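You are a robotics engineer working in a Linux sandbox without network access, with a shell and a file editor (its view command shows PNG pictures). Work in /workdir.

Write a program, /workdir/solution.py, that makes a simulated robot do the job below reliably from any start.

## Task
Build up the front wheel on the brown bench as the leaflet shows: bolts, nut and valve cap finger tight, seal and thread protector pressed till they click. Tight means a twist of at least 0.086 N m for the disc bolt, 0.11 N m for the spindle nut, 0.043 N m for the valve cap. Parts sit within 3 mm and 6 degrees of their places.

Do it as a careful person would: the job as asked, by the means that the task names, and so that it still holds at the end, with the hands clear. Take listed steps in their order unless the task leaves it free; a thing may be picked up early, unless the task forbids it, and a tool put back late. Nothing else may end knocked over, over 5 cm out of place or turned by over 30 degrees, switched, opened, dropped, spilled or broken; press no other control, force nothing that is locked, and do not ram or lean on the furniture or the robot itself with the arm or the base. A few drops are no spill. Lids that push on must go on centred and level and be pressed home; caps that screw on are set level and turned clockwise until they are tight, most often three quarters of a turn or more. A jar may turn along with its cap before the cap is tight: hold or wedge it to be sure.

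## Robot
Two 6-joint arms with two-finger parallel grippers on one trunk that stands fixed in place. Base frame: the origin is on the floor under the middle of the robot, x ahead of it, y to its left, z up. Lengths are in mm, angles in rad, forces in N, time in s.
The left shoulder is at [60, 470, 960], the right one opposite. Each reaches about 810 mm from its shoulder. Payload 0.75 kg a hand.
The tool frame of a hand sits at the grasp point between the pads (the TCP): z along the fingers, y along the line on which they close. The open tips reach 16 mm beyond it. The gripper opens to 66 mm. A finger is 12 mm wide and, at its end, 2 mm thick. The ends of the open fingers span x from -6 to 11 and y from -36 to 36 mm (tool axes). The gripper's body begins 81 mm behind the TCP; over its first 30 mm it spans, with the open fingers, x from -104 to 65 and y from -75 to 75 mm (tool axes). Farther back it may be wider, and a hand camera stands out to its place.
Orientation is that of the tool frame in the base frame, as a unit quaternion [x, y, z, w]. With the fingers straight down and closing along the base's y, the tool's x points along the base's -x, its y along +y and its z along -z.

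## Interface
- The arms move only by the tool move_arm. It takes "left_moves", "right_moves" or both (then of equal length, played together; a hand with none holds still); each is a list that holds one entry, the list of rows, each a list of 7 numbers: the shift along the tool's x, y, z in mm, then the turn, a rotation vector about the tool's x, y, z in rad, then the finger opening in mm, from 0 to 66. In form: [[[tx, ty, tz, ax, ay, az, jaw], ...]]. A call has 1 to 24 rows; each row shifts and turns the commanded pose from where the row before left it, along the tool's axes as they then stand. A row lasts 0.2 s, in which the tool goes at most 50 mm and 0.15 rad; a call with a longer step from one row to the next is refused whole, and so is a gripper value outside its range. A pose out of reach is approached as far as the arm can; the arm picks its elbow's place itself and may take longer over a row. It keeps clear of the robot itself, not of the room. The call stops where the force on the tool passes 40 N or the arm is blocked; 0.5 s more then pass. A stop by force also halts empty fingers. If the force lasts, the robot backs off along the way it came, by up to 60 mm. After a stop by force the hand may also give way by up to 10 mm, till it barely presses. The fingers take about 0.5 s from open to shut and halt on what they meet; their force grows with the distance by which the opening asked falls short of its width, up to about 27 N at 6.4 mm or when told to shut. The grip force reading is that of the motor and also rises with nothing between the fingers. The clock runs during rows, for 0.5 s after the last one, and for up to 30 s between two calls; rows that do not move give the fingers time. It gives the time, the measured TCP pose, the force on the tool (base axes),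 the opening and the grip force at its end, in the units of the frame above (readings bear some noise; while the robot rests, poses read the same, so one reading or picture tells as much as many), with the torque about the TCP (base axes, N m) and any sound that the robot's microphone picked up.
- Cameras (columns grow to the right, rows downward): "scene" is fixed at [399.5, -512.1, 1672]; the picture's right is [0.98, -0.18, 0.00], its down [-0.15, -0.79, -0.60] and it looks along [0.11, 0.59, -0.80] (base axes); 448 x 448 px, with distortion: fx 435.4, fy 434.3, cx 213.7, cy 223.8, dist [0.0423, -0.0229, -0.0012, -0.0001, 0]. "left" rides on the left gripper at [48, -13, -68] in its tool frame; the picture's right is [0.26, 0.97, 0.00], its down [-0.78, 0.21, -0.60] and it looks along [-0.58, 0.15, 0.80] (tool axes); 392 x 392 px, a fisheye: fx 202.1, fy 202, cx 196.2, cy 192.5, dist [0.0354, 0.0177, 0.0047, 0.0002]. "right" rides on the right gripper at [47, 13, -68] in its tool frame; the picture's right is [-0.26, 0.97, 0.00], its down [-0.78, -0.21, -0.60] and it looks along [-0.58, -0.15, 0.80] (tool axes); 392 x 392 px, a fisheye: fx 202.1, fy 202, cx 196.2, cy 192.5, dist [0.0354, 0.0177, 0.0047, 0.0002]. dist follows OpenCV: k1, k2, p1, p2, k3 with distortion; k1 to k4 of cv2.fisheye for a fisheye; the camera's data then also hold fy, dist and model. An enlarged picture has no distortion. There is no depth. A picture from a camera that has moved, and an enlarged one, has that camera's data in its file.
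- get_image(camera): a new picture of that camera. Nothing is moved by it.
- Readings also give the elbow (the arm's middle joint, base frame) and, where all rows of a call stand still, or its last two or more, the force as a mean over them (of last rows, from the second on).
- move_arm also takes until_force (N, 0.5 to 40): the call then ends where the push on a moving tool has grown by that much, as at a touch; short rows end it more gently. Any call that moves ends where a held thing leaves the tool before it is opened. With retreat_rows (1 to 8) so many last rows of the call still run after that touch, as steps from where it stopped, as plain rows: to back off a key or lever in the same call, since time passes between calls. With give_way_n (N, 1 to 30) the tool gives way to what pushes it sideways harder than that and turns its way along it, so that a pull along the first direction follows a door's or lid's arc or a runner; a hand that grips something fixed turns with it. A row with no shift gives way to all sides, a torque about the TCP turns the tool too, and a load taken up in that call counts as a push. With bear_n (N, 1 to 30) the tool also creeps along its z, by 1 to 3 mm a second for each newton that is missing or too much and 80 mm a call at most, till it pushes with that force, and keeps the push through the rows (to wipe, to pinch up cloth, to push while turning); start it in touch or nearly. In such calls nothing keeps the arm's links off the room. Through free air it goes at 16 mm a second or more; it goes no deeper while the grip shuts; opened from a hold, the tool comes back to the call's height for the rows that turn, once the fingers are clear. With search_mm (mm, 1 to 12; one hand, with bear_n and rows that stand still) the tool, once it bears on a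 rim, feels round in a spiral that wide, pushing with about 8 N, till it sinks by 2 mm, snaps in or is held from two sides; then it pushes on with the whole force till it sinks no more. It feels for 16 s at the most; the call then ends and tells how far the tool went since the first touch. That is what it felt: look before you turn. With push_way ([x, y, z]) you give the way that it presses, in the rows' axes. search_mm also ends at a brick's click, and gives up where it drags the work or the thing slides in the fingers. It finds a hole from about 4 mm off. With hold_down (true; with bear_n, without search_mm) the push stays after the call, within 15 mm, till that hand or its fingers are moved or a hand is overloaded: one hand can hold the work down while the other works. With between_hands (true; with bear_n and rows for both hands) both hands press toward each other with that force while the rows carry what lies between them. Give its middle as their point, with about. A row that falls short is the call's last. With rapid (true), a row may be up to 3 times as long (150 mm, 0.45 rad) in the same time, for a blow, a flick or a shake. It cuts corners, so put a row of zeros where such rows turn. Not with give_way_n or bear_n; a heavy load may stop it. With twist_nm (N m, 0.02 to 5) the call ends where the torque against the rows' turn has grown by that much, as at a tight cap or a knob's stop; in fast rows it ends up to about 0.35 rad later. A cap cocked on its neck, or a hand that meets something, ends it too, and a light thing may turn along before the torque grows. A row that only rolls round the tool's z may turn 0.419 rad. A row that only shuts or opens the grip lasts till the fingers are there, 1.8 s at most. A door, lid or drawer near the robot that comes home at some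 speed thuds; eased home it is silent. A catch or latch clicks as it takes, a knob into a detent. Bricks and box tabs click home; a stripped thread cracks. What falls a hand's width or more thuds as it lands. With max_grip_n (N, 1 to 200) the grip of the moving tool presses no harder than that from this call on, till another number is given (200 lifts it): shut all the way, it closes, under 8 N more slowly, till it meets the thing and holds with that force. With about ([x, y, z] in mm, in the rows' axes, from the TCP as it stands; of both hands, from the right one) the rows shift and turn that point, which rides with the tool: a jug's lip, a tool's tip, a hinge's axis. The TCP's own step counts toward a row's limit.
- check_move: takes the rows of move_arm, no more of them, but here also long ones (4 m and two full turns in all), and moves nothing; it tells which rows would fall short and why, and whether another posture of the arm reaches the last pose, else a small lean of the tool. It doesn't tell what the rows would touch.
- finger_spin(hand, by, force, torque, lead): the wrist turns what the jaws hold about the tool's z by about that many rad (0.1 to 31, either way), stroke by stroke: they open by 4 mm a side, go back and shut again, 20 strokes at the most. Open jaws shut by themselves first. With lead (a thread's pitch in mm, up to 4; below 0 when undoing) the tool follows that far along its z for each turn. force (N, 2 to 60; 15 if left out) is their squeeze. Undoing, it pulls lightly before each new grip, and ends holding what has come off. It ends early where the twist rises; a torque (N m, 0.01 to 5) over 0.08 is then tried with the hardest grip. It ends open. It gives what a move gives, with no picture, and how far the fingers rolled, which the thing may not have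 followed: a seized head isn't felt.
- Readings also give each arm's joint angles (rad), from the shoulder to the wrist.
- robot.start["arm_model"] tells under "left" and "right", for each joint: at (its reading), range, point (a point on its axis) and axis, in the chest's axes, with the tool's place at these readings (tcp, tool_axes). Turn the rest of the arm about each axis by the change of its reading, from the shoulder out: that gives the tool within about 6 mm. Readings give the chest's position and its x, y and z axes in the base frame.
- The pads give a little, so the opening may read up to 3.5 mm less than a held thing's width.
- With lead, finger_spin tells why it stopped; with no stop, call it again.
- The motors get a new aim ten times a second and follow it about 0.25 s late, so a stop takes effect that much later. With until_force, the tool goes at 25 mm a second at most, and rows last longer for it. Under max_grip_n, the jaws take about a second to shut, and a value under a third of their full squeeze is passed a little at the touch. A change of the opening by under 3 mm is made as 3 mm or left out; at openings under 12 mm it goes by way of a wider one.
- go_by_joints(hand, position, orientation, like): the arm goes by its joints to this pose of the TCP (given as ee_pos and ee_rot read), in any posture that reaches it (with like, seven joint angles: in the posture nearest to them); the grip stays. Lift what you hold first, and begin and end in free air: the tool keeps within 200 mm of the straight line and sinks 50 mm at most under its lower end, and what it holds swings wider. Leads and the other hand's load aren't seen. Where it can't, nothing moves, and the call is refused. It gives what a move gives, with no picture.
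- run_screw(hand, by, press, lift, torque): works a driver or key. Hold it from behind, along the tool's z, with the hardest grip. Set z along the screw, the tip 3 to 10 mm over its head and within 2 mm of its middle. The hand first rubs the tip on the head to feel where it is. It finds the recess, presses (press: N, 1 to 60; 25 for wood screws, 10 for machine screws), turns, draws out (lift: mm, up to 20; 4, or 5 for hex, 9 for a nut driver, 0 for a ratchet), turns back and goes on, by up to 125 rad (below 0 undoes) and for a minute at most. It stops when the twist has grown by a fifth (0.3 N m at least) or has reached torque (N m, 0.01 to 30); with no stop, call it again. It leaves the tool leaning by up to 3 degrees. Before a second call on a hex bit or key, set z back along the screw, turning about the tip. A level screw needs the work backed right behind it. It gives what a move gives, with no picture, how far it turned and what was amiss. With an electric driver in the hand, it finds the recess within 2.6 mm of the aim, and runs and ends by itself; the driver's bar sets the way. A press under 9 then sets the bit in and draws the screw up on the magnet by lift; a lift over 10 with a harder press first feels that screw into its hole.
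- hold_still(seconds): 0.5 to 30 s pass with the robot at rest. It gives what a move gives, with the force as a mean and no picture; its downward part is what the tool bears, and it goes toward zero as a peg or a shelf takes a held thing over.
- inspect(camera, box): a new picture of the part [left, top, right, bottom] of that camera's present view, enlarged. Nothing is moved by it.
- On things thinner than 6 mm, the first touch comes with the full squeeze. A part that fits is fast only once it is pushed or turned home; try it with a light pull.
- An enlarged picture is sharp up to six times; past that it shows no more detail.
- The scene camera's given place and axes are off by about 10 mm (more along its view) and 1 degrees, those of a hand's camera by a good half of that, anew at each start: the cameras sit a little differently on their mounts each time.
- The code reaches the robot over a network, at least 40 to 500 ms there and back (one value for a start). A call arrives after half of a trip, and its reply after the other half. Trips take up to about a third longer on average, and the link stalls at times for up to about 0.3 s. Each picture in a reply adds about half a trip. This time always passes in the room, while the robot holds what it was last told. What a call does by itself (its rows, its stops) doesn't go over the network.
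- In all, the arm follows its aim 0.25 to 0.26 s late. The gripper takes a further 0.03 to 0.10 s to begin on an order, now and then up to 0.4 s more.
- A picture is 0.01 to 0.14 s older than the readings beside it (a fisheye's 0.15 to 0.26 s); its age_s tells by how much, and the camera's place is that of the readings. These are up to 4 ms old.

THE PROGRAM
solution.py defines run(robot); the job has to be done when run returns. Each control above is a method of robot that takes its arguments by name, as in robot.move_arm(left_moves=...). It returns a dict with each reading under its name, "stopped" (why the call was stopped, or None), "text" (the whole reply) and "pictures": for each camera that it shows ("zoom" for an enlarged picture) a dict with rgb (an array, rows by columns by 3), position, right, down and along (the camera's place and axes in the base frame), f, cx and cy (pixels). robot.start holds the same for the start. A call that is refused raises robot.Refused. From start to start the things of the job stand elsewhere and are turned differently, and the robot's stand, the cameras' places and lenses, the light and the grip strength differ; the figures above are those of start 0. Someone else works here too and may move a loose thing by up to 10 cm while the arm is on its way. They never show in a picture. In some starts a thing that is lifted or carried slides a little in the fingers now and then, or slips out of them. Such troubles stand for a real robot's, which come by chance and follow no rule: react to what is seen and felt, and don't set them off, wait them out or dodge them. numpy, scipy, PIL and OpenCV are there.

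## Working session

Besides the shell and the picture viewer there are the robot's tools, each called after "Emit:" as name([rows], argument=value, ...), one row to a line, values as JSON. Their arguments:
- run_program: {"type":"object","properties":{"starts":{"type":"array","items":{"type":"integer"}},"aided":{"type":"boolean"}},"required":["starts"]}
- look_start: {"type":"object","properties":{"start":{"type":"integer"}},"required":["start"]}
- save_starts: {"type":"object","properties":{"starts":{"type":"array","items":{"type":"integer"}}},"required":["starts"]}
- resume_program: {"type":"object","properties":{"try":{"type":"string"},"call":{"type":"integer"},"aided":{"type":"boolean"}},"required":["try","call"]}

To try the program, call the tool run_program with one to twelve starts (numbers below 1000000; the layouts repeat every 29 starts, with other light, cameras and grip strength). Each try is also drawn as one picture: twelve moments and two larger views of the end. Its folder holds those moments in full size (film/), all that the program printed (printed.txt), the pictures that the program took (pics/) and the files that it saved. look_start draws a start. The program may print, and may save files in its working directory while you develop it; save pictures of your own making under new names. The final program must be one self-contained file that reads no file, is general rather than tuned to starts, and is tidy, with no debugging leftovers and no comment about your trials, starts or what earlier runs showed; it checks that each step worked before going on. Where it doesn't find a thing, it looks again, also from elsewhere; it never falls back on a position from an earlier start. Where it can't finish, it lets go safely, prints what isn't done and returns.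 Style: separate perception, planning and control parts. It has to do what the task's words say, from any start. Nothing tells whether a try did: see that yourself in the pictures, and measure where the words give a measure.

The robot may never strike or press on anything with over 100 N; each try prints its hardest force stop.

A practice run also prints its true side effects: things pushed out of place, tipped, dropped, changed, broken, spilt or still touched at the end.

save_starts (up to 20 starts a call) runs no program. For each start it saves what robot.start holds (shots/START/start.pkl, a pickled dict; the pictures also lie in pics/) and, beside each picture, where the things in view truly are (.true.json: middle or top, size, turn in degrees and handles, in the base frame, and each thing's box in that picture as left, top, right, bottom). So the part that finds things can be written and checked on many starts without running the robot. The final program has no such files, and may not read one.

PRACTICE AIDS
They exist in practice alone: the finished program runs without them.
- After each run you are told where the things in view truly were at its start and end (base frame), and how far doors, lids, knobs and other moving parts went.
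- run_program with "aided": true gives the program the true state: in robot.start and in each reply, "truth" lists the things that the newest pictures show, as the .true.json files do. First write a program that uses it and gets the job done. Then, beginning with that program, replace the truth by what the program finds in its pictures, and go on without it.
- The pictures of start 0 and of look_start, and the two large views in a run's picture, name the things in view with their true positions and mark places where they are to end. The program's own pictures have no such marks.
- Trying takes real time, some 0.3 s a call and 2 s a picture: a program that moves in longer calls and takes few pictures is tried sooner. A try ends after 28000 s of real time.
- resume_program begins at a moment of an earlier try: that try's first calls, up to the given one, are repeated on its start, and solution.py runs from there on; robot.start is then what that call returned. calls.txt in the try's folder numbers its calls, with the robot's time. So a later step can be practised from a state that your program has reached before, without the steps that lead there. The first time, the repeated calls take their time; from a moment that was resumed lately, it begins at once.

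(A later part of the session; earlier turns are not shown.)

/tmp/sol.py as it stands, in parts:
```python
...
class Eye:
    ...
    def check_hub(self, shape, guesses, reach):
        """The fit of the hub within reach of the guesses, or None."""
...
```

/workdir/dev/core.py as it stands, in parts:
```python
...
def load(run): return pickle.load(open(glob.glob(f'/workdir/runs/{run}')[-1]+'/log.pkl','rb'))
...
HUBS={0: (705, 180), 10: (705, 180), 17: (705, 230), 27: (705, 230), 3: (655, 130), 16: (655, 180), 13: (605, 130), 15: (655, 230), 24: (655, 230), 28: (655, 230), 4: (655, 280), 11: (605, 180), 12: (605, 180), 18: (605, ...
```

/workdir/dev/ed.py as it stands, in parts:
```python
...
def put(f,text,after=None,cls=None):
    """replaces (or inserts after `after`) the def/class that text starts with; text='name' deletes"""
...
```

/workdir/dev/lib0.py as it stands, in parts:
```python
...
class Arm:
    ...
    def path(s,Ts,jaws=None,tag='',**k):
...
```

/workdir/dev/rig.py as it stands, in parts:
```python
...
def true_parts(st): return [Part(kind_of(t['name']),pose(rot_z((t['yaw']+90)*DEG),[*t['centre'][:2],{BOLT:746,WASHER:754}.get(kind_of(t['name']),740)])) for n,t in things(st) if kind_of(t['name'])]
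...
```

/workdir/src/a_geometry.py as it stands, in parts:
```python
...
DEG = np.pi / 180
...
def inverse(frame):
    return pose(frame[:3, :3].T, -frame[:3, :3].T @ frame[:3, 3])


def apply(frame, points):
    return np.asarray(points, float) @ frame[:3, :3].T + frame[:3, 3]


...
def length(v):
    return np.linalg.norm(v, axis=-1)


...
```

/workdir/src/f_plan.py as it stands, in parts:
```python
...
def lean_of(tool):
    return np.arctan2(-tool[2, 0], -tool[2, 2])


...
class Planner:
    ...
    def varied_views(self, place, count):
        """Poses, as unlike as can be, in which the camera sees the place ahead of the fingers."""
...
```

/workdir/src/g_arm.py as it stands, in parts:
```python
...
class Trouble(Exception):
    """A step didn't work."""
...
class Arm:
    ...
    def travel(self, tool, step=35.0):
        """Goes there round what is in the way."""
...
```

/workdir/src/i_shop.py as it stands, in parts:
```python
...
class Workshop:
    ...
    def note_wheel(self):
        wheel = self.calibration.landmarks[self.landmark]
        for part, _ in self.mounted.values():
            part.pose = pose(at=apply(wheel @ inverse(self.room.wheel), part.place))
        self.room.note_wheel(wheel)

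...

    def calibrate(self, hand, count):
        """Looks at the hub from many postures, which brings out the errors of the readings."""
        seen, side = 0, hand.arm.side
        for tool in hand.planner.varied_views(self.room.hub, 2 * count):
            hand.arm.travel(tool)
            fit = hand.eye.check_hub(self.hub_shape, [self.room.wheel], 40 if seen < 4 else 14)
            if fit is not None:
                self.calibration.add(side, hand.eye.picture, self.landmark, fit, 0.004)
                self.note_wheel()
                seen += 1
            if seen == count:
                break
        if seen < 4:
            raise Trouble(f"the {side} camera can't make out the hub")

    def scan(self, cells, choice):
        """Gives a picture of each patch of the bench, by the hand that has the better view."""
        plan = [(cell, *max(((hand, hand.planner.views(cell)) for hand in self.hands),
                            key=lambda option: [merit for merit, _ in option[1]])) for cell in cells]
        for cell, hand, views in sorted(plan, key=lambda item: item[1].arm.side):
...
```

```bash
cd /workdir; sed -n '60,123p;187,512p' src/f_plan.py; cat src/b_parts.py
```

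```text
def hand_pose(place, yaw, lean, point=TOE):
    """The tool's pose that brings a point of the hand to this place."""
    axes = tool_axes(yaw, lean)
    return pose(axes, np.asarray(place, float) - axes @ point)


def grip_pose(axis, toe, yaw, lean, roll=0.0):
    """The tool's pose with the pads at an upright axis and the toes at this height."""
    tool = hand_pose([axis[0], axis[1], 0], yaw, lean, PAD)
    tool = shifted(tool, (toe - apply(tool, TOE)[2]) * UP)
    return turned(tool, from_rotvec(roll * level(yaw)), apply(tool, PAD)) if roll else tool


def kept_above(tool, z):
    """The tool's pose, raised if need be till the fingers end at this height."""
    return shifted(tool, max(0, z - apply(tool, [TOE, HEEL])[:, 2].min()) * UP)


def lying_grip(part, lean):
    """The tool's pose across a lying part; the lean is the one it has once the part is upright."""
    tool = hand_pose(apply(part.pose, 0.61 * part.kind.height * UP), heading(part.pose[:3, 2]),
                     lean - tilt_of(part.pose), PAD)
    return kept_above(tool, BENCH + 0.8)


def poses_round(tool, axis, angle, step=0.1):
    """The poses of a swing about an upright axis."""
    count = int(abs(angle) / step) + 1
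    return [turned(tool, rot_z(angle * (i + 1) / count), axis) for i in range(count)]


def yaw_of(tool):
    return heading(np.cross(tool[:3, 1], UP))


def lean_of(tool):
    return np.arctan2(-tool[2, 0], -tool[2, 2])


def hold_of(tool, part):
    """The pose in the tool's frame of a part that the closing pads have set straight."""
    own = inverse(part.pose) @ tool
    axes = tool_axes((part.lying and part.kind.flats) * 30 * DEG, lean_of(own)).T
    pinched = apply(own, PAD)[2] * UP
    return pose(axes, apply(inverse(own), pinched) * [1, 0, 1] - axes @ pinched)


def bite_of(tool, kind, place):
    """How far an upright part could stand to either side before the pads would squeeze it out."""
    rim = polygon(np.array([(-9, 0, -4), (-2, 0, 16), (9, 0, 16), (16, 0, -4)]), 0.5).edges[:, :3]
    bites = []
    for side in (-0.5, 0.5):
        pad = apply(tool, rim + [0, side * kind.width, 0]) - place
        ahead = pad[pad[:, 2] < 0.8 * kind.height] @ level(yaw_of(tool))
        bites.append(min(ahead.max(initial=-20), -ahead.min(initial=20)))
    return min(bites) + 0.1 * kind.width


def poses_between(a, b, count):
    turn = to_rotvec(a[:3, :3].T @ b[:3, :3])
    start, way = apply(a, TIP), apply(b, TIP) - apply(a, TIP)
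    steps = [(a[:3, :3] @ from_rotvec(turn * t), t) for t in np.arange(1, count + 1) / count]
    return [pose(axes, start + way * t - axes @ TIP) for axes, t in steps]


@dataclass(order=True)
class Grasp:
    """A pose of the tool for taking a part; grasps compare by their merit."""
    merit: float = -np.inf
    tool: np.ndarray = field(default=None, compare=False)
    opening: float = 0.0


@dataclass(order=True)
class Stroke:
    """A turn of the leaning hand about an upright axis, clockwise from first to last.

    Where the spindle leaves no room for that, it is taken between the fingers as a brace: the left
    finger rests on it while the right one bears on the part.
    """
    merit: float
    lean: float
    first: float
    last: float
    brace: np.ndarray = field(default=None, compare=False)      # the spindle, seen from the axis

    @property
    def middle(self):
        return (self.first + self.last) / 2

    @property
    def entry(self):
        """A heading with which the hand can come down holding the part."""
        return self.middle if self.brace is None else heading(-self.brace)

    def spread(self, yaw):
        """By how much the brace keeps the fingers wider than the part."""
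        return 0.0 if self.brace is None else max(0.0, rot_z(-yaw) @ self.brace @ [0.11, 1, 0])

    def tools(self, axis, toe):
        """The poses from first to last; a braced finger also draws back to roll the part."""
        count = int((self.first - self.last) / 0.138) + 2
        leads = np.linspace(2, -2, count) * (self.brace is not None)
        return [grip_pose(axis + rot_z(yaw) @ [lead, self.spread(yaw) / 2, 0], toe, yaw, self.lean)
                for yaw, lead in zip(np.linspace(self.first, self.last, count), leads)]


class Planner:
    """Finds the postures and routes of one arm."""

    def __init__(self, linkage, room):
        self.linkage, self.room = linkage, room
        self.lens_y = -14 * np.sign(linkage.shoulder[1])

    def bearing_of(self, place):
        return heading(np.asarray(place) - self.linkage.shoulder)

    def reaches(self, tool, elbow=0.0):
        """Whether the arm can take this pose with its elbow bent by at least so much."""
        q = self.linkage.joints(tool)
        return bool(np.all(q > JOINT_LOW) and np.all(q < JOINT_HIGH) and q[2] > elbow)

    def strain(self, tool):
        """Grows as the arm nears its full stretch, or the wrist is straight or wound up."""
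        q = self.linkage.joints(tool)
        return (np.interp(q[2], [0.3, 0.75, 1.1], [3.2, 0.5, 0]) + 6 * max(0, 0.5 - q[4])
                + 0.4 * abs(q[3]) + 0.4 * abs(q[5]))

    def clearance(self, tool, opening, ignore=(), load=()):
        """The least distance of the hand, its load and the forearm from the room."""
        skin = apply(tool, hand_points(round(opening), self.lens_y))
        _, points, _ = self.linkage.frames(self.linkage.joints(tool))
        gaps = self.room.gap(np.vstack([skin, apply(tool, np.reshape(load, (-1, 3))),
                                        np.linspace(points[2], points[3], 5)]), ignore)
        return min(gaps[:-5].min(), gaps[-5:].min() - 40, skin[FINGER_POINTS:, 2].min() - BENCH)

    def best_grasp(self, options, opening, ignore):
        """The best of these grips, each given with how far its lean is from the favoured one."""
        best = Grasp()
        for tool, unfavoured in options:
            if self.reaches(tool) and self.reaches(shifted(tool, 40 * UP)):
                ease = 30 - 4 * self.strain(tool) - 6 * abs(unfavoured)
                if ease + ROOMY > best.merit:
                    gap = self.clearance(tool, opening, ("bench", *ignore))
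                    if gap > 6 and ease + min(gap, ROOMY) > best.merit:
                        best = Grasp(ease + min(gap, ROOMY), tool, opening)
        return best

    def grasp(self, kind, place, leans, turn=None, ignore=()):
        """The best plain grip on an upright part; turn is that of its flats."""
        bearing, toe = self.bearing_of(place), max(place[2] + kind.toe, BENCH - 1)
        yaws = bearing + np.arange(-100, 101, 10) * DEG
        if kind.flats and turn is not None:
            yaws = bearing + wrap(turn - bearing, 60 * DEG) + np.arange(-2, 3) * 60 * DEG
        return self.best_grasp(((grip_pose(place, toe, yaw, lean), lean - leans[0])
                                for lean, yaw in product(leans, yaws)), kind.width + 12, ignore)

    def lying_grasp(self, part, leans):
        """The best grip across a lying part, with one of these leans from its axis."""
        return self.best_grasp(((lying_grip(part, lean), 0) for lean in leans),
                               LYING[part.kind].girth + 14, [part])

    def moving_grasp(self, part):
        """The best grip, across or lengthwise, with which a lying part can be laid elsewhere."""
        best, kind = Grasp(), part.kind
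        for quarter, lean, short in product(range(4), np.arange(-30, 51, 10) * DEG, (0, 2, -2)):
            opening, height = (LYING[kind].girth + 9, 0.61 * kind.height)
            if quarter % 2:
                opening, height = kind.height + 10, kind.height / 2
            yaw = heading(part.pose[:3, 2]) + quarter * np.pi / 2
            place = apply(part.pose, height * UP) - short * level(yaw)
            tool = kept_above(hand_pose(place, yaw, lean, PAD), BENCH + 0.8)
            if opening < 50 and self.reaches(tool) and self.reaches(shifted(tool, 40 * UP)):
                gap = self.clearance(tool, opening, ("bench", part))
                merit = (np.interp(gap, [-100, 3, 15], [-100, 3, 8]) - 0.5 * self.strain(tool)
                         - quarter % 2 - abs(short) / 2)
                best = max(best, Grasp(merit, tool, opening))
        return best

    def cramped_grasp(self, kind, place, ignore):
        """The best grip, rolled or shallow if need be, on a part that is hard to get at."""
        opening = (1.15 if kind.flats else 1) * kind.width + 7

        def grasp(settings):
            yaw, lean, roll, higher, shorter = settings
            toe = max(kind.toe, 2 + (opening / 2 + 2) * abs(np.sin(roll))) + 10 * higher
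            tool = grip_pose(place - 10 * shorter * level(yaw), place[2] + toe, yaw, lean, roll)
            if not (self.reaches(tool) and -0.3 < lean < 1 and abs(roll) < 0.6 and higher >= 0):
                return Grasp()
            gap = self.clearance(tool, opening, ("bench", *ignore))
            return Grasp(np.interp(gap, [-100, 3, 10], [-100, 3, 6]) - 0.5 * self.strain(tool)
                         + np.interp(bite_of(tool, kind, place), [-20, 2.5, 5], [-45, 0, 2])
                         - 4 * abs(roll) - higher, tool, opening)

        steps = np.random.default_rng(0).normal(size=(300, 5)) * np.geomspace(0.15, 0.01, 300)[:, None]
        grid = product(np.arange(0, 6.28, 0.25), np.arange(-0.1, 1, 0.2), (-0.5, -0.25, 0, 0.25, 0.5))
        found = []
        for settings in sorted(([*g, 0.1, 0] for g in grid), key=grasp)[-4:]:
            best = grasp(settings)
            for step in steps:
                other = grasp(settings + step)
                if other > best:
                    best, settings = other, settings + step
            found.append(best)
        return max(found)

    def way_out(self, grasp, count, ignore):
        """Poses, 5 mm apart, that lead up from a grip; the first keep the part between the pads."""
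        path, across = [grasp.tool], grasp.tool[:3, 1]
        ways = np.vstack([UP, *(level(np.arange(8) * np.pi / 4) + z * UP for z in (3, 1, 0.15))])
        for step in range(count):
            options = unit(ways - (step < 4) * np.outer(ways @ across, across))
            tools = list(filter(self.reaches, (shifted(path[-1], 5 * way) for way in options
                                               if way[2] > 0)))
            path.append(max(tools or path[-1:], key=lambda tool: 0.4 * tool[2, 3] + min(
                self.clearance(tool, grasp.opening, ("bench", *ignore)), 6 + step / 2)))
        return path

    def views(self, place, distance=200):
        """Merits and poses, the best first, of slanting looks at a place along the fingers."""
        views, yaws = [], self.bearing_of(place) + np.arange(-80, 81, 20) * DEG
        for yaw, lean in product(yaws, np.array([10, 25, 40, 55]) * DEG):
            tool = hand_pose(place, yaw, lean, np.array([48 - 0.2 * distance, 0, distance - 70]))
            if self.reaches(tool) and self.clearance(tool, 66) > 25:
                sight = np.linspace(place, apply(tool, LENS), 9)[2:]
                gap = self.room.gap(sight, ("bench", *self.room.posts)).min()
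                views.append((min(gap, 60) / 20 - self.strain(tool) - 3 * abs(lean - 25 * DEG), tool))
        return sorted(views, key=lambda view: -view[0])

    def varied_views(self, place, count):
        """Poses, as unlike as can be, in which the camera sees the place ahead of the fingers."""
        bearing, tools = self.bearing_of(place), []
        nearest = min(length((place - self.linkage.shoulder)[:2]) - 20, 700)
        for back, side, height, yaw, lean in product((0, 60, 130), (-130, 0, 130), (955, 1020, 1090),
                                                     range(-75, 76, 25), range(0, 61, 15)):
            tip = self.linkage.shoulder * [1, 1, 0] + rot_z(bearing) @ [nearest - back, side, height]
            tool = hand_pose(tip, bearing + yaw * DEG, lean * DEG)
            sight = unit(place - apply(tool, LENS))
            x, y, z = sight @ tool[:3, :3]
            if (sight[2] < -0.5 and -0.25 * z < x < 0.15 * z and abs(y) < 0.6 * z
                    and self.reaches(tool) and self.strain(tool) < 2
                    and self.clearance(tool, 66) > 40):
                tools.append(tool)
        joints, chosen = np.array([self.linkage.joints(tool) for tool in tools]), []
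        novelty = 1 / (1 + length(joints - joints.mean(0)))
        for _ in range(min(count, len(tools))):
            chosen.append(novelty.argmax())
            novelty = length((joints[:, None] - joints[chosen]) * [4, 2, 2, 1, 2, 1]).min(1)
        return [tools[i] for i in chosen]

    def strokes(self, axis, toes, opening, angle, posts=None):
        """For each lean, the best first, a turn of up to this angle that is free at these heights."""
        found, yaws = {}, self.bearing_of(axis) + np.arange(120, -121, -3) * DEG
        for lean in np.arange(5, 51 if posts is None else 56, 5) * DEG:
            run = []
            for yaw in yaws:
                tools = [grip_pose(axis, toe, yaw, lean) for toe in toes]
                if not (all(self.reaches(tool, 0.6) for tool in tools)
                        and (posts is None or finger_gap(tools[0], opening, posts) > 2)
                        and self.clearance(tools[0], opening, ("hub", "valve")) > 6):
                    run = []
                    continue
                run = [item for item in run if item[0] - yaw < angle + DEG]
                run.append((yaw, max(map(self.strain, tools))))
                merit = np.sqrt(run[0][0] - yaw) - 0.25 * lean - 0.12 * max(s for _, s in run)
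                stroke = Stroke(merit, lean, run[0][0], yaw)
                found[lean] = max(stroke, found.get(lean, stroke))
        return sorted(found.values(), reverse=True)

    def bolt_strokes(self, axis):
        """Free strokes past the spindle, or braced ones where those would be too short."""
        hub, toes = self.room.hub, (872, 900)
        free = self.strokes(axis, toes, 22, 120 * DEG, post_points(hub, 6, SPIGOT, SPINDLE_TOP))
        line_to_bolt, braced = heading(axis - hub), []
        if free and free[0].first - free[0].last > 38 * DEG:
            return free
        for lean in np.array([40, 45, 50, 55]) * DEG:
            yaws = [yaw for yaw in line_to_bolt + np.arange(45, -4, -3) * DEG
                    if self.reaches(grip_pose(axis, toes[0] + 8, yaw, lean), 0.55)]
            if yaws and yaws[-1] < line_to_bolt:
                strain = max(self.strain(grip_pose(axis, toes[1], yaw, lean)) for yaw in yaws)
                braced.append(Stroke(np.sqrt(yaws[0] - yaws[-1]) - 0.25 * lean - 0.12 * strain,
                                     lean, yaws[0], yaws[-1], hub - axis))
        return sorted(braced, reverse=True) or free

    def lifted(self, tool, by):
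        """The pose that much higher, drawn in as far as the arm's reach demands."""
        tool = shifted(tool, by * UP)
        wrist = self.linkage.wrist(tool)
        excess = length(wrist[:2]) - np.sqrt(max(595 ** 2 - wrist[2] ** 2, 0))
        return shifted(tool, -max(excess, 0) * level(heading(wrist)))

    def swing(self, a, b, step):
        """Postures from one pose to another with every joint moving evenly."""
        qa, qb = self.linkage.joints(a), self.linkage.joints(b)
        marks = [self.linkage.tool(q) for q in np.linspace(qa, qb, 5)]
        hops = [twist_between(*pair) for pair in zip(marks, marks[1:])]
        count = 4 * max(max(length(hop[:3]) / step, length(hop[3:]) / 0.11) for hop in hops)
        count = int(max(count, np.abs(qb - qa).max() / 0.15)) + 1
        return [self.linkage.tool(q) for q in np.linspace(qa, qb, count + 1)[1:]]

    def route(self, start, goal, opening, load=(), step=35):
        """Poses that lead up, across and down, no higher than it takes to keep clear."""
        def least_gap(path):
            return min(self.clearance(tool, opening, load=load) for tool in path)

        def leg(a, b):
            return poses_between(a, b, int(np.ceil(length(b[:3, 3] - a[:3, 3]) / (0.6 * step))))

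        best = -np.inf, self.swing(start, goal, step)
        for height in np.arange(min(start[2, 3], goal[2, 3]), 1120, 25):
            above = [self.lifted(tool, height - tool[2, 3]) if height > tool[2, 3] + 1 else tool
                     for tool in (start, goal)]
            up, down = leg(start, above[0]), leg(goal, above[1])
            up, down = ([end] + list(takewhile(self.reaches, way))
                        for end, way in ((start, up), (goal, down)))
            across = self.swing(up[-1], down[-1], step)
            gap = least_gap([up[-1]] + across)
            if gap > best[0] + 1:
                best = gap, up[1:] + across + down[-2::-1]
            if gap > 28:
                break
        return best[1]


def bench_cells(hub):
    """Middles of the patches into which the bench top round the wheel is parted."""
    rows = np.arange(-280, 120, 95)
    return [np.array([hub[0] + x, hub[1] + y, BENCH]) for i, x in enumerate(rows)
            for y in np.arange(-465, 500, 95)[::(-1) ** i] if np.hypot(x, y) > 270]


def disc_cells(hub):
    """Places, on the wheel and beside it, round which a fallen disc is sought."""
    return [np.array([hub[0] + x, hub[1] + y, 855 if np.hypot(x, y) < 290 else 785])
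            for x, y in product((-190, -60, 70), range(-190, 461, 130))]


@dataclass
class Handover:
    """A standing part that each planner has to be able to grip with one of its leans."""
    kind: Kind
    users: list
    height: float = 0.0

    def rate(self, spot, ignore=(), least=-np.inf):
        """The merit of the poorest grip there, if it can pass the least, and the best turn."""
        best = least, None
        for turn in np.arange(6) * 10 * DEG if self.kind.flats else [None]:
            merit = np.inf
            for planner, leans in self.users:
                if merit > best[0]:
                    grasp = planner.grasp(self.kind, spot + self.height * UP, leans, turn, ignore)
                    merit = min(merit, grasp.merit)
            best = max(best, (merit, turn), key=lambda option: option[0])
        return best


@dataclass
class Relay:
    """A lying part that the giver has to lay down such that one of the takers can stand it up."""
    kind: Kind
    hold: np.ndarray
    giver: Planner
    takers: list

    def rate(self, spot, least=-np.inf):
        """The merit of the poorer grip there, if it can pass the least, and the best turn."""
        best = least, None
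        for turn in np.arange(24) * 15 * DEG:
            part = Part(self.kind, lying_pose(self.kind, spot, turn))
            merit = self.giver.best_grasp([(part.pose @ inverse(self.hold), 0)], 40, ()).merit
            if merit > best[0]:
                merit = min(merit, max(0, *(taker.lying_grasp(part, LYING[self.kind].leans).merit
                                            for taker in self.takers)))
            best = max(best, (merit, turn), key=lambda option: option[0])
        return best


def handover_spot(room, handovers):
    """The free place on the bench that suits all these handovers best, or None."""
    best = -np.inf, None
    for x, y in product(np.arange(-295, -90, 15), np.arange(-440, -60, 15)):
        spot, merit = np.array([room.hub[0] + x, room.hub[1] + y, BENCH]), np.inf
        if room.is_free(spot):
            for handover in handovers:
                merit = min(merit, handover.rate(spot, least=best[0])[0])
            best = max(best, (merit, spot), key=lambda option: option[0])
    return best[1]

# =====================================================================================
# The workplace and the kit (heights over the floor; all else is measured from the spindle)
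# =====================================================================================

BENCH, BEARING_TOP, FLANGE, SPIGOT, SPINDLE_TOP = 740.0, 862.0, 865.0, 869.0, 910.0
BOLT_HOLES = np.array([(28, -28, 0), (28, 28, 0), (-28, -28, 0), (-28, 28, 0)], float)
VALVE = np.array([-171.4, -15.0, 877.2 - FLANGE])
DISC_THICKNESS = 3.5
DISC_TOP = FLANGE + DISC_THICKNESS

# Points of the hand, in the tool's frame.
TIP = np.array([3.0, 0.0, 16.2])      # between the middles of the fingertips
TOE = np.array([10.7, 0.0, 17.3])     # between those of their corners that a lean brings lowest
HEEL = np.array([-4.0, 0.0, 17.3])    # the same for a backward lean
PAD = np.array([4.4, 0.0, 11.0])      # where the axis of a held part passes
LENS = np.array([48.0, 0.0, -70.0])   # about where the camera is
SHOULDERS = {"left": (60, 470, 960), "right": (60, -470, 960)}
CAMERA_MOUNTS = {"left": pose(from_rotvec([-0.5434, -0.4183, 1.2642]), [48.3, -12.4, -70.2]),
                 "right": pose(from_rotvec([-0.4478, -0.5824, 1.7592]), [48.0, 12.6, -67.5])}
```

```bash
cd /workdir/dev; python3 - <<'EOF'
from ed import *
put('i_shop.py','''
    def calibrate(self, hand, count):
        """Looks at the hub from many postures, which brings out the errors of the readings."""
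        seen, side, views = 0, hand.arm.side, hand.planner.varied_views(self.room.hub, 2 * count)
        for tool in islice(views, 3 * count):
            hand.arm.travel(tool)
            reach = 14 if seen > 3 else 40 if seen else 60
            fit = hand.eye.check_hub(self.hub_shape, [self.room.wheel], reach)
            if fit is None:
                views.append(tool)
                continue
            self.calibration.add(side, hand.eye.picture, self.landmark, fit, 0.004)
            self.note_wheel()
            seen += 1
            if seen == count:
                break
        if seen < 4:
            raise Trouble(f"the {side} camera can't make out the hub")
''')
EOF
head -30 ../src/a_geometry.py; python3 - <<'EOF'
from rig import *
for st in range(29):
    hub=np.array([*HUBS[st],0]);o=[]
    for p in true_parts(st):
        d=(p.place-hub)[:2]
        if length(d)<300: o.append('%s r%d (%d,%d)'%(p.kind.name.split()[-1],length(d),*d))
    print(st,'; '.join(o))
EOF
```

```text
"""Builds up the front wheel on the bench as its leaflet shows."""
from contextlib import suppress
from copy import copy
from dataclasses import dataclass, field, replace
from functools import lru_cache, partial
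from itertools import product, takewhile

import cv2
import numpy as np
from scipy.spatial.transform import Rotation

# =====================================================================================
# Geometry (mm, rad; poses are 4 x 4 matrices)
# =====================================================================================

DEG = np.pi / 180
SIXTHS = np.arange(6) * 60 * DEG
UP = np.array([0.0, 0.0, 1.0])


def rot_x(a):
    c, s = np.cos(a), np.sin(a)
    return np.array([[1, 0, 0], [0, c, -s], [0, s, c]])


def rot_y(a):
    c, s = np.cos(a), np.sin(a)
    return np.array([[c, 0, s], [0, 1, 0], [-s, 0, c]])


0 
1 nut r271 (-255,-93)
2 
3 
4 
5 protector r281 (-252,125)
6 cap r295 (-290,-55)
7 
8 
9 nut r266 (-236,-124)
10 
11 
12 nut r260 (-244,-90)
13 nut r280 (-252,-123)
14 
15 
16 
17 
18 
19 nut r266 (-250,-91)
20 
21 nut r260 (-232,-118)
22 nut r283 (-267,-96)
23 
24 
25 
26 cap r296 (-295,-34)
27 nut r232 (-205,-110)
28 
```

```bash
cd /workdir/dev; sed -i 's/from itertools import product, takewhile/from itertools import islice, product, takewhile/' ../src/a_geometry.py; python3 - <<'EOF'
from rig import *
np.set_printoptions(precision=1,suppress=True,linewidth=190)
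for run in sorted(glob.glob('/workdir/runs/06[23]_start*')):
    run=os.path.basename(run);A=load(run);D=None;o=[]
    for e in A:
        if e['kind']=='pic' and e.get('truth'):
            t=[t for t in e['truth'] if t['name'].endswith('brake disc')]
            if t: D=t[0]
            if t and e['where'].endswith('set_down/look'): o.append(str(e['tool'][:3,:3]@(apply(inverse(e['tool']),np.array(D['centre']))-c0)))
        if e['kind']=='move' and e['where'].endswith('fit/bring/take/grip'): c0=apply(inverse(e['tool']),np.array(D['centre']));o.append('l%d'%round(lean_of(e['tool'])/DEG))
    print(run[9:],*o,end=' | ')
EOF
echo; cd ../runs; for r in 06[012]_*; do echo -n "${r:1:2}_${r:9}: "; grep " hold " $r/said.txt | python3 -c "
import sys,re
for l in sys.stdin:
    m=re.search(r'hold (.*?) ([\d.]+) \[(.*)\]',l)
    if m:
        v=list(map(float,m.group(3).split()))
        if abs(v[2])>2.5 or abs(v[4])>7: print(m.group(1).split()[-1][:4],'%.0f/%.0f'%(v[2],v[4]),end=' ')
"; echo; done
```

```text
30 l10 [ 7.2  9.6 -2.5] | 31 l15 | 32 l45 [-4.2 -3.3 -4.9] | 37 l10 [ 1.6 -3.6 -0.1] | 39 l45 [-2.5  1.1 -2.6] l45 [ 2.4  4.  -3.2] | 40 l19 l19 [-2.8  1.1  1.3] | 44 l30 [2.2 3.5 0.1] | 45 l35 [ 4.7 -0.5 -0.6] | 46 l45 | 50 l10 [-7.4 -1.1  0.3] | 54 l10 [ 7.2 -0.6 -1.1] | 55 l10 l10 [2.1 4.6 0.6] | 58 l35 l35 l29 l29 l28 l41 l35 | 59 l20 l7 [14.2 -0.  -0. ] | 60 l30 l3 l24 [4.1 1.  0.3] | 61 l35 l24 l31 [-2.5  1.7  3.3] | 62 l36 l35 l30 [-1.8 -1.9  0.2] | 66 l15 l3 [ 1.9 -2.4  1.9] | 67 | 68 l35 l35 l35 l35 l30 l30 l34 | 71 l35 l35 l44 [ 4.6 -4.6  5. ] | 74 l35 l10 l38 [ 3.1  0.9 -0.5] | 75 l36 l-5 l48 l1 l15 l66 l16 | 79 l10 l13 [-3.5 -3.1 -0.9] | 
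60_1: 
60_11: bear 3/8 
60_13: bear -3/-3 bear 3/4 
60_15: seal -3/-2 bolt -3/3 
60_17: 
60_2: 
60_21: bolt -3/1 
60_26: seal -3/-3 seal 3/2 
60_29: seal -4/-1 seal -3/2 
60_3: 
60_5: 
60_9: bolt -3/-2 bolt -5/1 
61_10: bolt 3/-1 
61_12: 
61_13: 
61_14: 
61_16: 
61_17: 
61_18: 
61_20: 
61_23: 
61_25: 
61_4: 
61_7: cap 5/2 
62_30: bear 1/8 bolt -1/11 bolt -5/1 bolt 4/-5 bolt -0/7 bolt 0/-12 wash -3/-1 
62_31: 
62_32: seal -3/1 bolt -1/14 bolt -3/-1 bolt 3/1 coll 2/-9 
62_37: wash 2/11 
62_39: bear -3/1 seal 7/14 wash 2/20 nut 4/11 nut 6/0 
62_40: bolt -4/-2 coll -3/-1 
62_44: bolt -4/1 nut -3/-4 nut 3/5 
62_45: tube 3/-2 
62_46: 
62_50: 
62_54: coll -3/-2 
62_55: bear 3/3 
```

```bash
cd /workdir; sed -n '30,125p' src/a_geometry.py; cat src/c_wshapes.py; cat dev/build.py; cd dev; python3 build.py /tmp/sol.py
```

```text
def rot_z(a):
    c, s = np.cos(a), np.sin(a)
    return np.array([[c, -s, 0], [s, c, 0], [0, 0, 1]])


def from_rotvec(v):
    return cv2.Rodrigues(np.array(v, float))[0]


def to_rotvec(rot):
    return Rotation.from_matrix(rot).as_rotvec()


def pose(rot=np.eye(3), at=(0, 0, 0)):
    out = np.eye(4)
    out[:3, :3], out[:3, 3] = rot, at
    return out


def inverse(frame):
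    return pose(frame[:3, :3].T, -frame[:3, :3].T @ frame[:3, 3])


def apply(frame, points):
    return np.asarray(points, float) @ frame[:3, :3].T + frame[:3, 3]


def shifted(frame, by):
    return pose(frame[:3, :3], frame[:3, 3] + by)


def turned(frame, rot, about):
    return pose(rot @ frame[:3, :3], about + rot @ (frame[:3, 3] - about))


def nudged(frame, twist):
    """The frame after a small shift and turn along its own axes."""
    return frame @ pose(from_rotvec(twist[3:]), twist[:3])


def twist_between(a, b):
    step = inverse(a) @ b
    return np.r_[step[:3, 3], to_rotvec(step[:3, :3])]


def adjoint(frame):
    """Carries a twist from the frame's own axes into those of its parent."""
    rot, out = frame[:3, :3], np.zeros((6, 6))
    out[:3, :3] = out[3:, 3:] = rot
    out[:3, 3:] = np.cross(frame[:3, 3], rot.T).T
    return out


def length(v):
    return np.linalg.norm(v, axis=-1)


def unit(v):
    return v / (length(v)[..., None] + 1e-12)


def heading(v):
    return np.arctan2(v[1], v[0])


def level(angle):
    """Level unit vectors with these headings."""
    return np.stack([np.cos(angle), np.sin(angle), np.zeros_like(angle, float)], -1)


def wrap(angle, period=2 * np.pi):
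    return (angle + period / 2) % period - period / 2


def tilt_of(frame):
    return np.arccos(np.clip(frame[2, 2], -1, 1))


def upright(frame, at):
    """The frame set level at this place, with its heading kept."""
    return pose(rot_z(heading(frame[:3, 0])), at)


def tool_axes(yaw, lean=0.0):
    """Fingers down, closing level, their tips leaning toward the heading yaw."""
    return rot_z(yaw) @ rot_y(np.pi - lean)


class Linkage:
    """Kinematics of one arm: waist, shoulder, elbow and a ball wrist."""
    UPPER = np.array([59.55, 0.0, 300.0])
    FOREARM = 300.0
    HAND = 199.8
    CRANK = np.arctan2(UPPER[0], UPPER[2])

def disc_shape():
    """The disc's upper face, without its bolt holes."""
    shape = ring(28.65, 0, count=48) + ring(109.85, 0, count=48)
    for spoke in np.arange(8) * 45 * DEG:
        shape += arc(54.9, spoke + 10 * DEG, spoke + 35 * DEG)
        shape += arc(82.5, spoke + 8 * DEG, spoke + 37 * DEG)
        for side in (-5.95, 5.95):
            shape += line(rot_z(spoke) @ [57, side, 0], rot_z(spoke) @ [80, side, 0], 4)
    return shape


def fingers_shape(opening):
    """The outline of the fingertips as the camera sees it, in the tool's frame."""
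    corners = np.array([[7.83, 0.22, 16.47], [-1.89, 0.02, 16.1], [7.9, 1.75, 16.45],
                        [-12.41, 2.87, -13.8], [13.08, 12.26, -8.8]]) + [0, opening / 2, 0]
    return sum((line(*corners[ends] * [1, side, 1]) for side in (-1, 1)
                for ends in ([0, 1], [2, 4], [1, 3])), Shape())


DISC_RINGS = sum((ring(radius, 0, count=48) for radius in (28.65, 54.9, 82.5, 109.85)), Shape())
DISC_SHAPE = sum((ring(4.2, 0, hole, 12) for hole in BOLT_HOLES), disc_shape())
HUB_SHAPE = sum((ring(3.55, 0, hole, 14) for hole in BOLT_HOLES),
                ring(50, 0, count=80) + ring(5, 45, count=24) + wall(6, 8, 44) + solid(6, -20, 8)
                + solid(28.5, 0, 4))
SPINDLE_SHAPE = ring(5, 45, count=24) + wall(6, 8, 44)


@dataclass(frozen=True, eq=False)
class Kind:
    """A small part. Its frame is in the middle of its underside, with any flats facing along y."""
    name: str
    shape: Shape
    width: float
    height: float
    toe: float              # height at which the fingers end when they hold it
    flats: bool = False
    squeeze: float = 0.0    # the opening that is asked for to hold it
    underside: Shape = field(default_factory=Shape)     # what shows only once it is lifted


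TUBE = Kind("distance tube", ring(9.5, 60) + ring(6.8, 60) + wall(9.35, 0, 60) + ring(9.4, 0),
            19, 60, 46)
BEARING = Kind("ball bearing", ring(6.1, 12) + ring(9.5, 12) + ring(15.5, 12) + ring(17.8, 12),
               37, 12, 4, underside=ring(18.5, 0.7) + wall(18.5, 0.7, 11.5))
SEAL = Kind("dust seal", ring(17.4, 7.8) + ring(11.7, 7.8) + ring(18.3, 7.2) + ring(18.3, 1)
            + solid(18.3, 1, 7.2), 36.6, 7.8, 1.3, squeeze=29)
BOLT = Kind("disc bolt", hexagon(12, 24) + ring(8.3, 15.3) + solid(6.5, 15.3, 24),
            12, 24, 16.5, flats=True,
            underside=wall(4, 1, 14) + ring(8.3, 14) + solid(8.3, 14, 15.3))
COLLAR = Kind("short collar", ring(10.1, 21.5) + ring(6.4, 21.5) + wall(10.5, 0, 21.5)
              + ring(10.5, 0), 21, 21.5, 10)
WASHER = Kind("washer", ring(13, 2.5) + ring(6.4, 2.5), 26, 2.5, -4)
NUT = Kind("spindle nut", hexagon(19, 10) + ring(6.2, 10), 19, 10, 1.8, flats=True,
           underside=hexagon(19, 0.2) + hexagon_ridges(19, 0, 10) + solid(9.4, 0.2, 10))
CAP = Kind("valve cap", ring(4, 15.2) + wall(6, 0, 13.2) + ring(6, 0), 12, 15.2, 4)
PROTECTOR = Kind("thread protector", ring(6, 16) + wall(9.6, 0, 12.9) + ring(9.6, 0), 19.2, 16, 4)
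STEM = Kind("valve", ring(3, 15) + wall(3.8, 0, 14.2), 7.6, 15, 0)

# How high the underside of each part is once it's home.
SEATS = {TUBE: 790, BEARING: 850, SEAL: 862, BOLT: 854.5, COLLAR: 862, WASHER: 884, NUT: 886.7,
         CAP: 868.8, PROTECTOR: 900}


@dataclass(frozen=True)
class Thread:
    catch: float            # height of the part's underside where the thread takes it
    pitch: float
    toe: float              # height on the part at which the fingers end when they turn it
    pinch: float            # opening asked: the fingers slip at two to three times the twist needed


THREADS = {BOLT: Thread(862, 1.25, 15.8, 4), NUT: Thread(894, 1.25, 2.8, 15),
           CAP: Thread(871, 0.8, 4.5, 7)}


@dataclass(frozen=True)
class Signs:
    """What gives a kind of part away on the bench."""
    rings: tuple            # radii of the edges round its top
    patch: float            # radius at which its top has the tint
    hue: float = None       # from 0 for red through yellow to green; None for grey
    count: int = 1
    rest: float = 0.0       # how high over the bench its holder keeps it


KIT = {TUBE: Signs((6.8, 9.3), 8), BEARING: Signs((9.5, 15.5, 18), 12.5, 16 * DEG),
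       SEAL: Signs((11.4, 18.2), 15), BOLT: Signs((6.3,), 3, 75 * DEG, count=4, rest=6),
       COLLAR: Signs((6.4, 10.1), 8.2), WASHER: Signs((6.4, 13), 10, rest=14),
       NUT: Signs((6.2, 10), 7.8), CAP: Signs((6,), 2, 150 * DEG),
       PROTECTOR: Signs((9.6,), 4, 3 * DEG)}
DROPPED_KIT = {**KIT, WASHER: replace(KIT[WASHER], rest=0)}
DISC_REST = BENCH + 19.75       # the disc's upper face as it lies on its rest


@dataclass(frozen=True)
class Lying:
    """How a kind of part lies on its side."""
    shape: Shape
    middle: float           # its height over the bench
    girth: float
    tilt: float = 90 * DEG
    reversible: bool = False

    @property
    def leans(self):
        """The leans, reckoned from its axis, of the grips with which it can be stood up."""
        return self.tilt - np.array([37, 40, 43]) * DEG


LYING = {TUBE: Lying(sleeve(9.5, 6.8, 60), 9.5, 19, reversible=True),
         COLLAR: Lying(sleeve(10.5, 6.4, 21.5), 10.5, 21, reversible=True),
         BOLT: Lying(BOLT.shape + BOLT.underside + ring(3, 0) + hexagon_ridges(12, 15.3, 24),
                     8.8, 16.6, 103 * DEG),
         CAP: Lying(CAP.shape + ring(4, 0), 6, 12),
         PROTECTOR: Lying(PROTECTOR.shape + ring(6, 0), 9.6, 19.2)}


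def lying_pose(kind, middle, turn):
    """The pose of a part that lies on the bench with its top toward this heading."""
    axes = rot_z(turn) @ rot_y(LYING[kind].tilt) @ rot_z(kind.flats * 30 * DEG)
    middle = [middle[0], middle[1], BENCH + LYING[kind].middle]
    return pose(axes, middle - kind.height / 2 * axes[:, 2])


@dataclass(eq=False)
class Part:
    """One of the things of a kind, with its pose as last seen."""
    kind: Kind
    pose: np.ndarray
    landmark: object = None
    stand: object = None    # what it is set in or on, if not the bench

    @property
    def place(self):
        return self.pose[:3, 3]

    @property
    def middle(self):
        return apply(self.pose, self.kind.height / 2 * UP)

    @property
    def top(self):
        return apply(self.pose, self.kind.height * UP)

    @property
    def lying(self):
        return self.pose[2, 2] < 0.5


import glob,ast,re,sys
text=''
for f in sorted(glob.glob('/workdir/src/*.py')):
    text+=''.join(l for l in open(f).read().rstrip('\n').splitlines(True) if 'say(' not in l).rstrip('\n')+'\n\n\n'
text=text.rstrip('\n')+'\n'
tree=ast.parse(text)
names=[n.id for n in ast.walk(tree) if isinstance(n,ast.Name) and isinstance(n.ctx,ast.Load)]+[n.attr for n in ast.walk(tree) if isinstance(n,ast.Attribute) and isinstance(n.ctx,ast.Load)]
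for n in ast.walk(tree):
    if isinstance(n,(ast.FunctionDef,ast.ClassDef)) and n.name not in names and not n.name.startswith('__') and n.name!='run': print('unused def',n.name)
    if isinstance(n,ast.Attribute) and isinstance(n.ctx,ast.Store) and n.attr not in names: print('unused attr',n.attr)
    if isinstance(n,ast.alias) and (n.asname or n.name) not in names: print('unused import',n.name)
    if isinstance(n,(ast.FunctionDef,ast.Module)):
        own=[x.id for x in ast.walk(n) if isinstance(x,ast.Name) and isinstance(x.ctx,ast.Load)]
        for x in ast.walk(n):
            v=x.id if isinstance(x,ast.Name) and isinstance(x.ctx,ast.Store) else x.arg if isinstance(x,ast.arg) else None
            if v and v not in own and v not in('_','self') and (isinstance(n,ast.FunctionDef) or v not in names): print('unused',getattr(n,'name',''),v)
import builtins
stored={x.id for x in ast.walk(tree) if isinstance(x,ast.Name) and isinstance(x.ctx,ast.Store)}|{x.arg for x in ast.walk(tree) if isinstance(x,ast.arg)}|{x.name for x in ast.walk(tree) if isinstance(x,(ast.FunctionDef,ast.ClassDef,ast.ExceptHandler))}|{x.asname or x.name for x in ast.walk(tree) if isinstance(x,ast.alias)}
print('undefined',{x.id for x in ast.walk(tree) if isinstance(x,ast.Name)}-stored-set(dir(builtins)))
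print('long',[i+1 for i,l in enumerate(text.splitlines()) if len(l)>104],'lines',text.count('\n'))
open(sys.argv[1] if sys.argv[1:] else '/tmp/built.py','w').write(text)
undefined set()
long [814, 1005, 1064, 1738, 2223, 2350, 2439] lines 2936
```

```bash
cd /workdir/dev; (time timeout 550 python3 mock.py 0 10) 2>&1 | tail -12 | cut -c1-250
```

```text
0  tub:R20>L45 bea:R20>L50 sea:R20>L45 dis: 1:R20>R20>L55 2:R20>L55 3:R20>L50 4:R20>L50 col:L45 was:L40 nut:L40 cap:L20 pro:L45 33
10  tub:R10>L45 bea:R10>L50 sea:R10>L45 dis: 1:R10>L55 2:R10>L50 3:R10>L50 4:[relay disc bolt right 0.7]R170_R63>R10>L50 col:R10>L45 was:L40 nut:L45 cap:R10>L15 pro:!!the thread protector isn't to be seen 27

real	1m0.245s
user	1m0.065s
sys	0m0.032s
```

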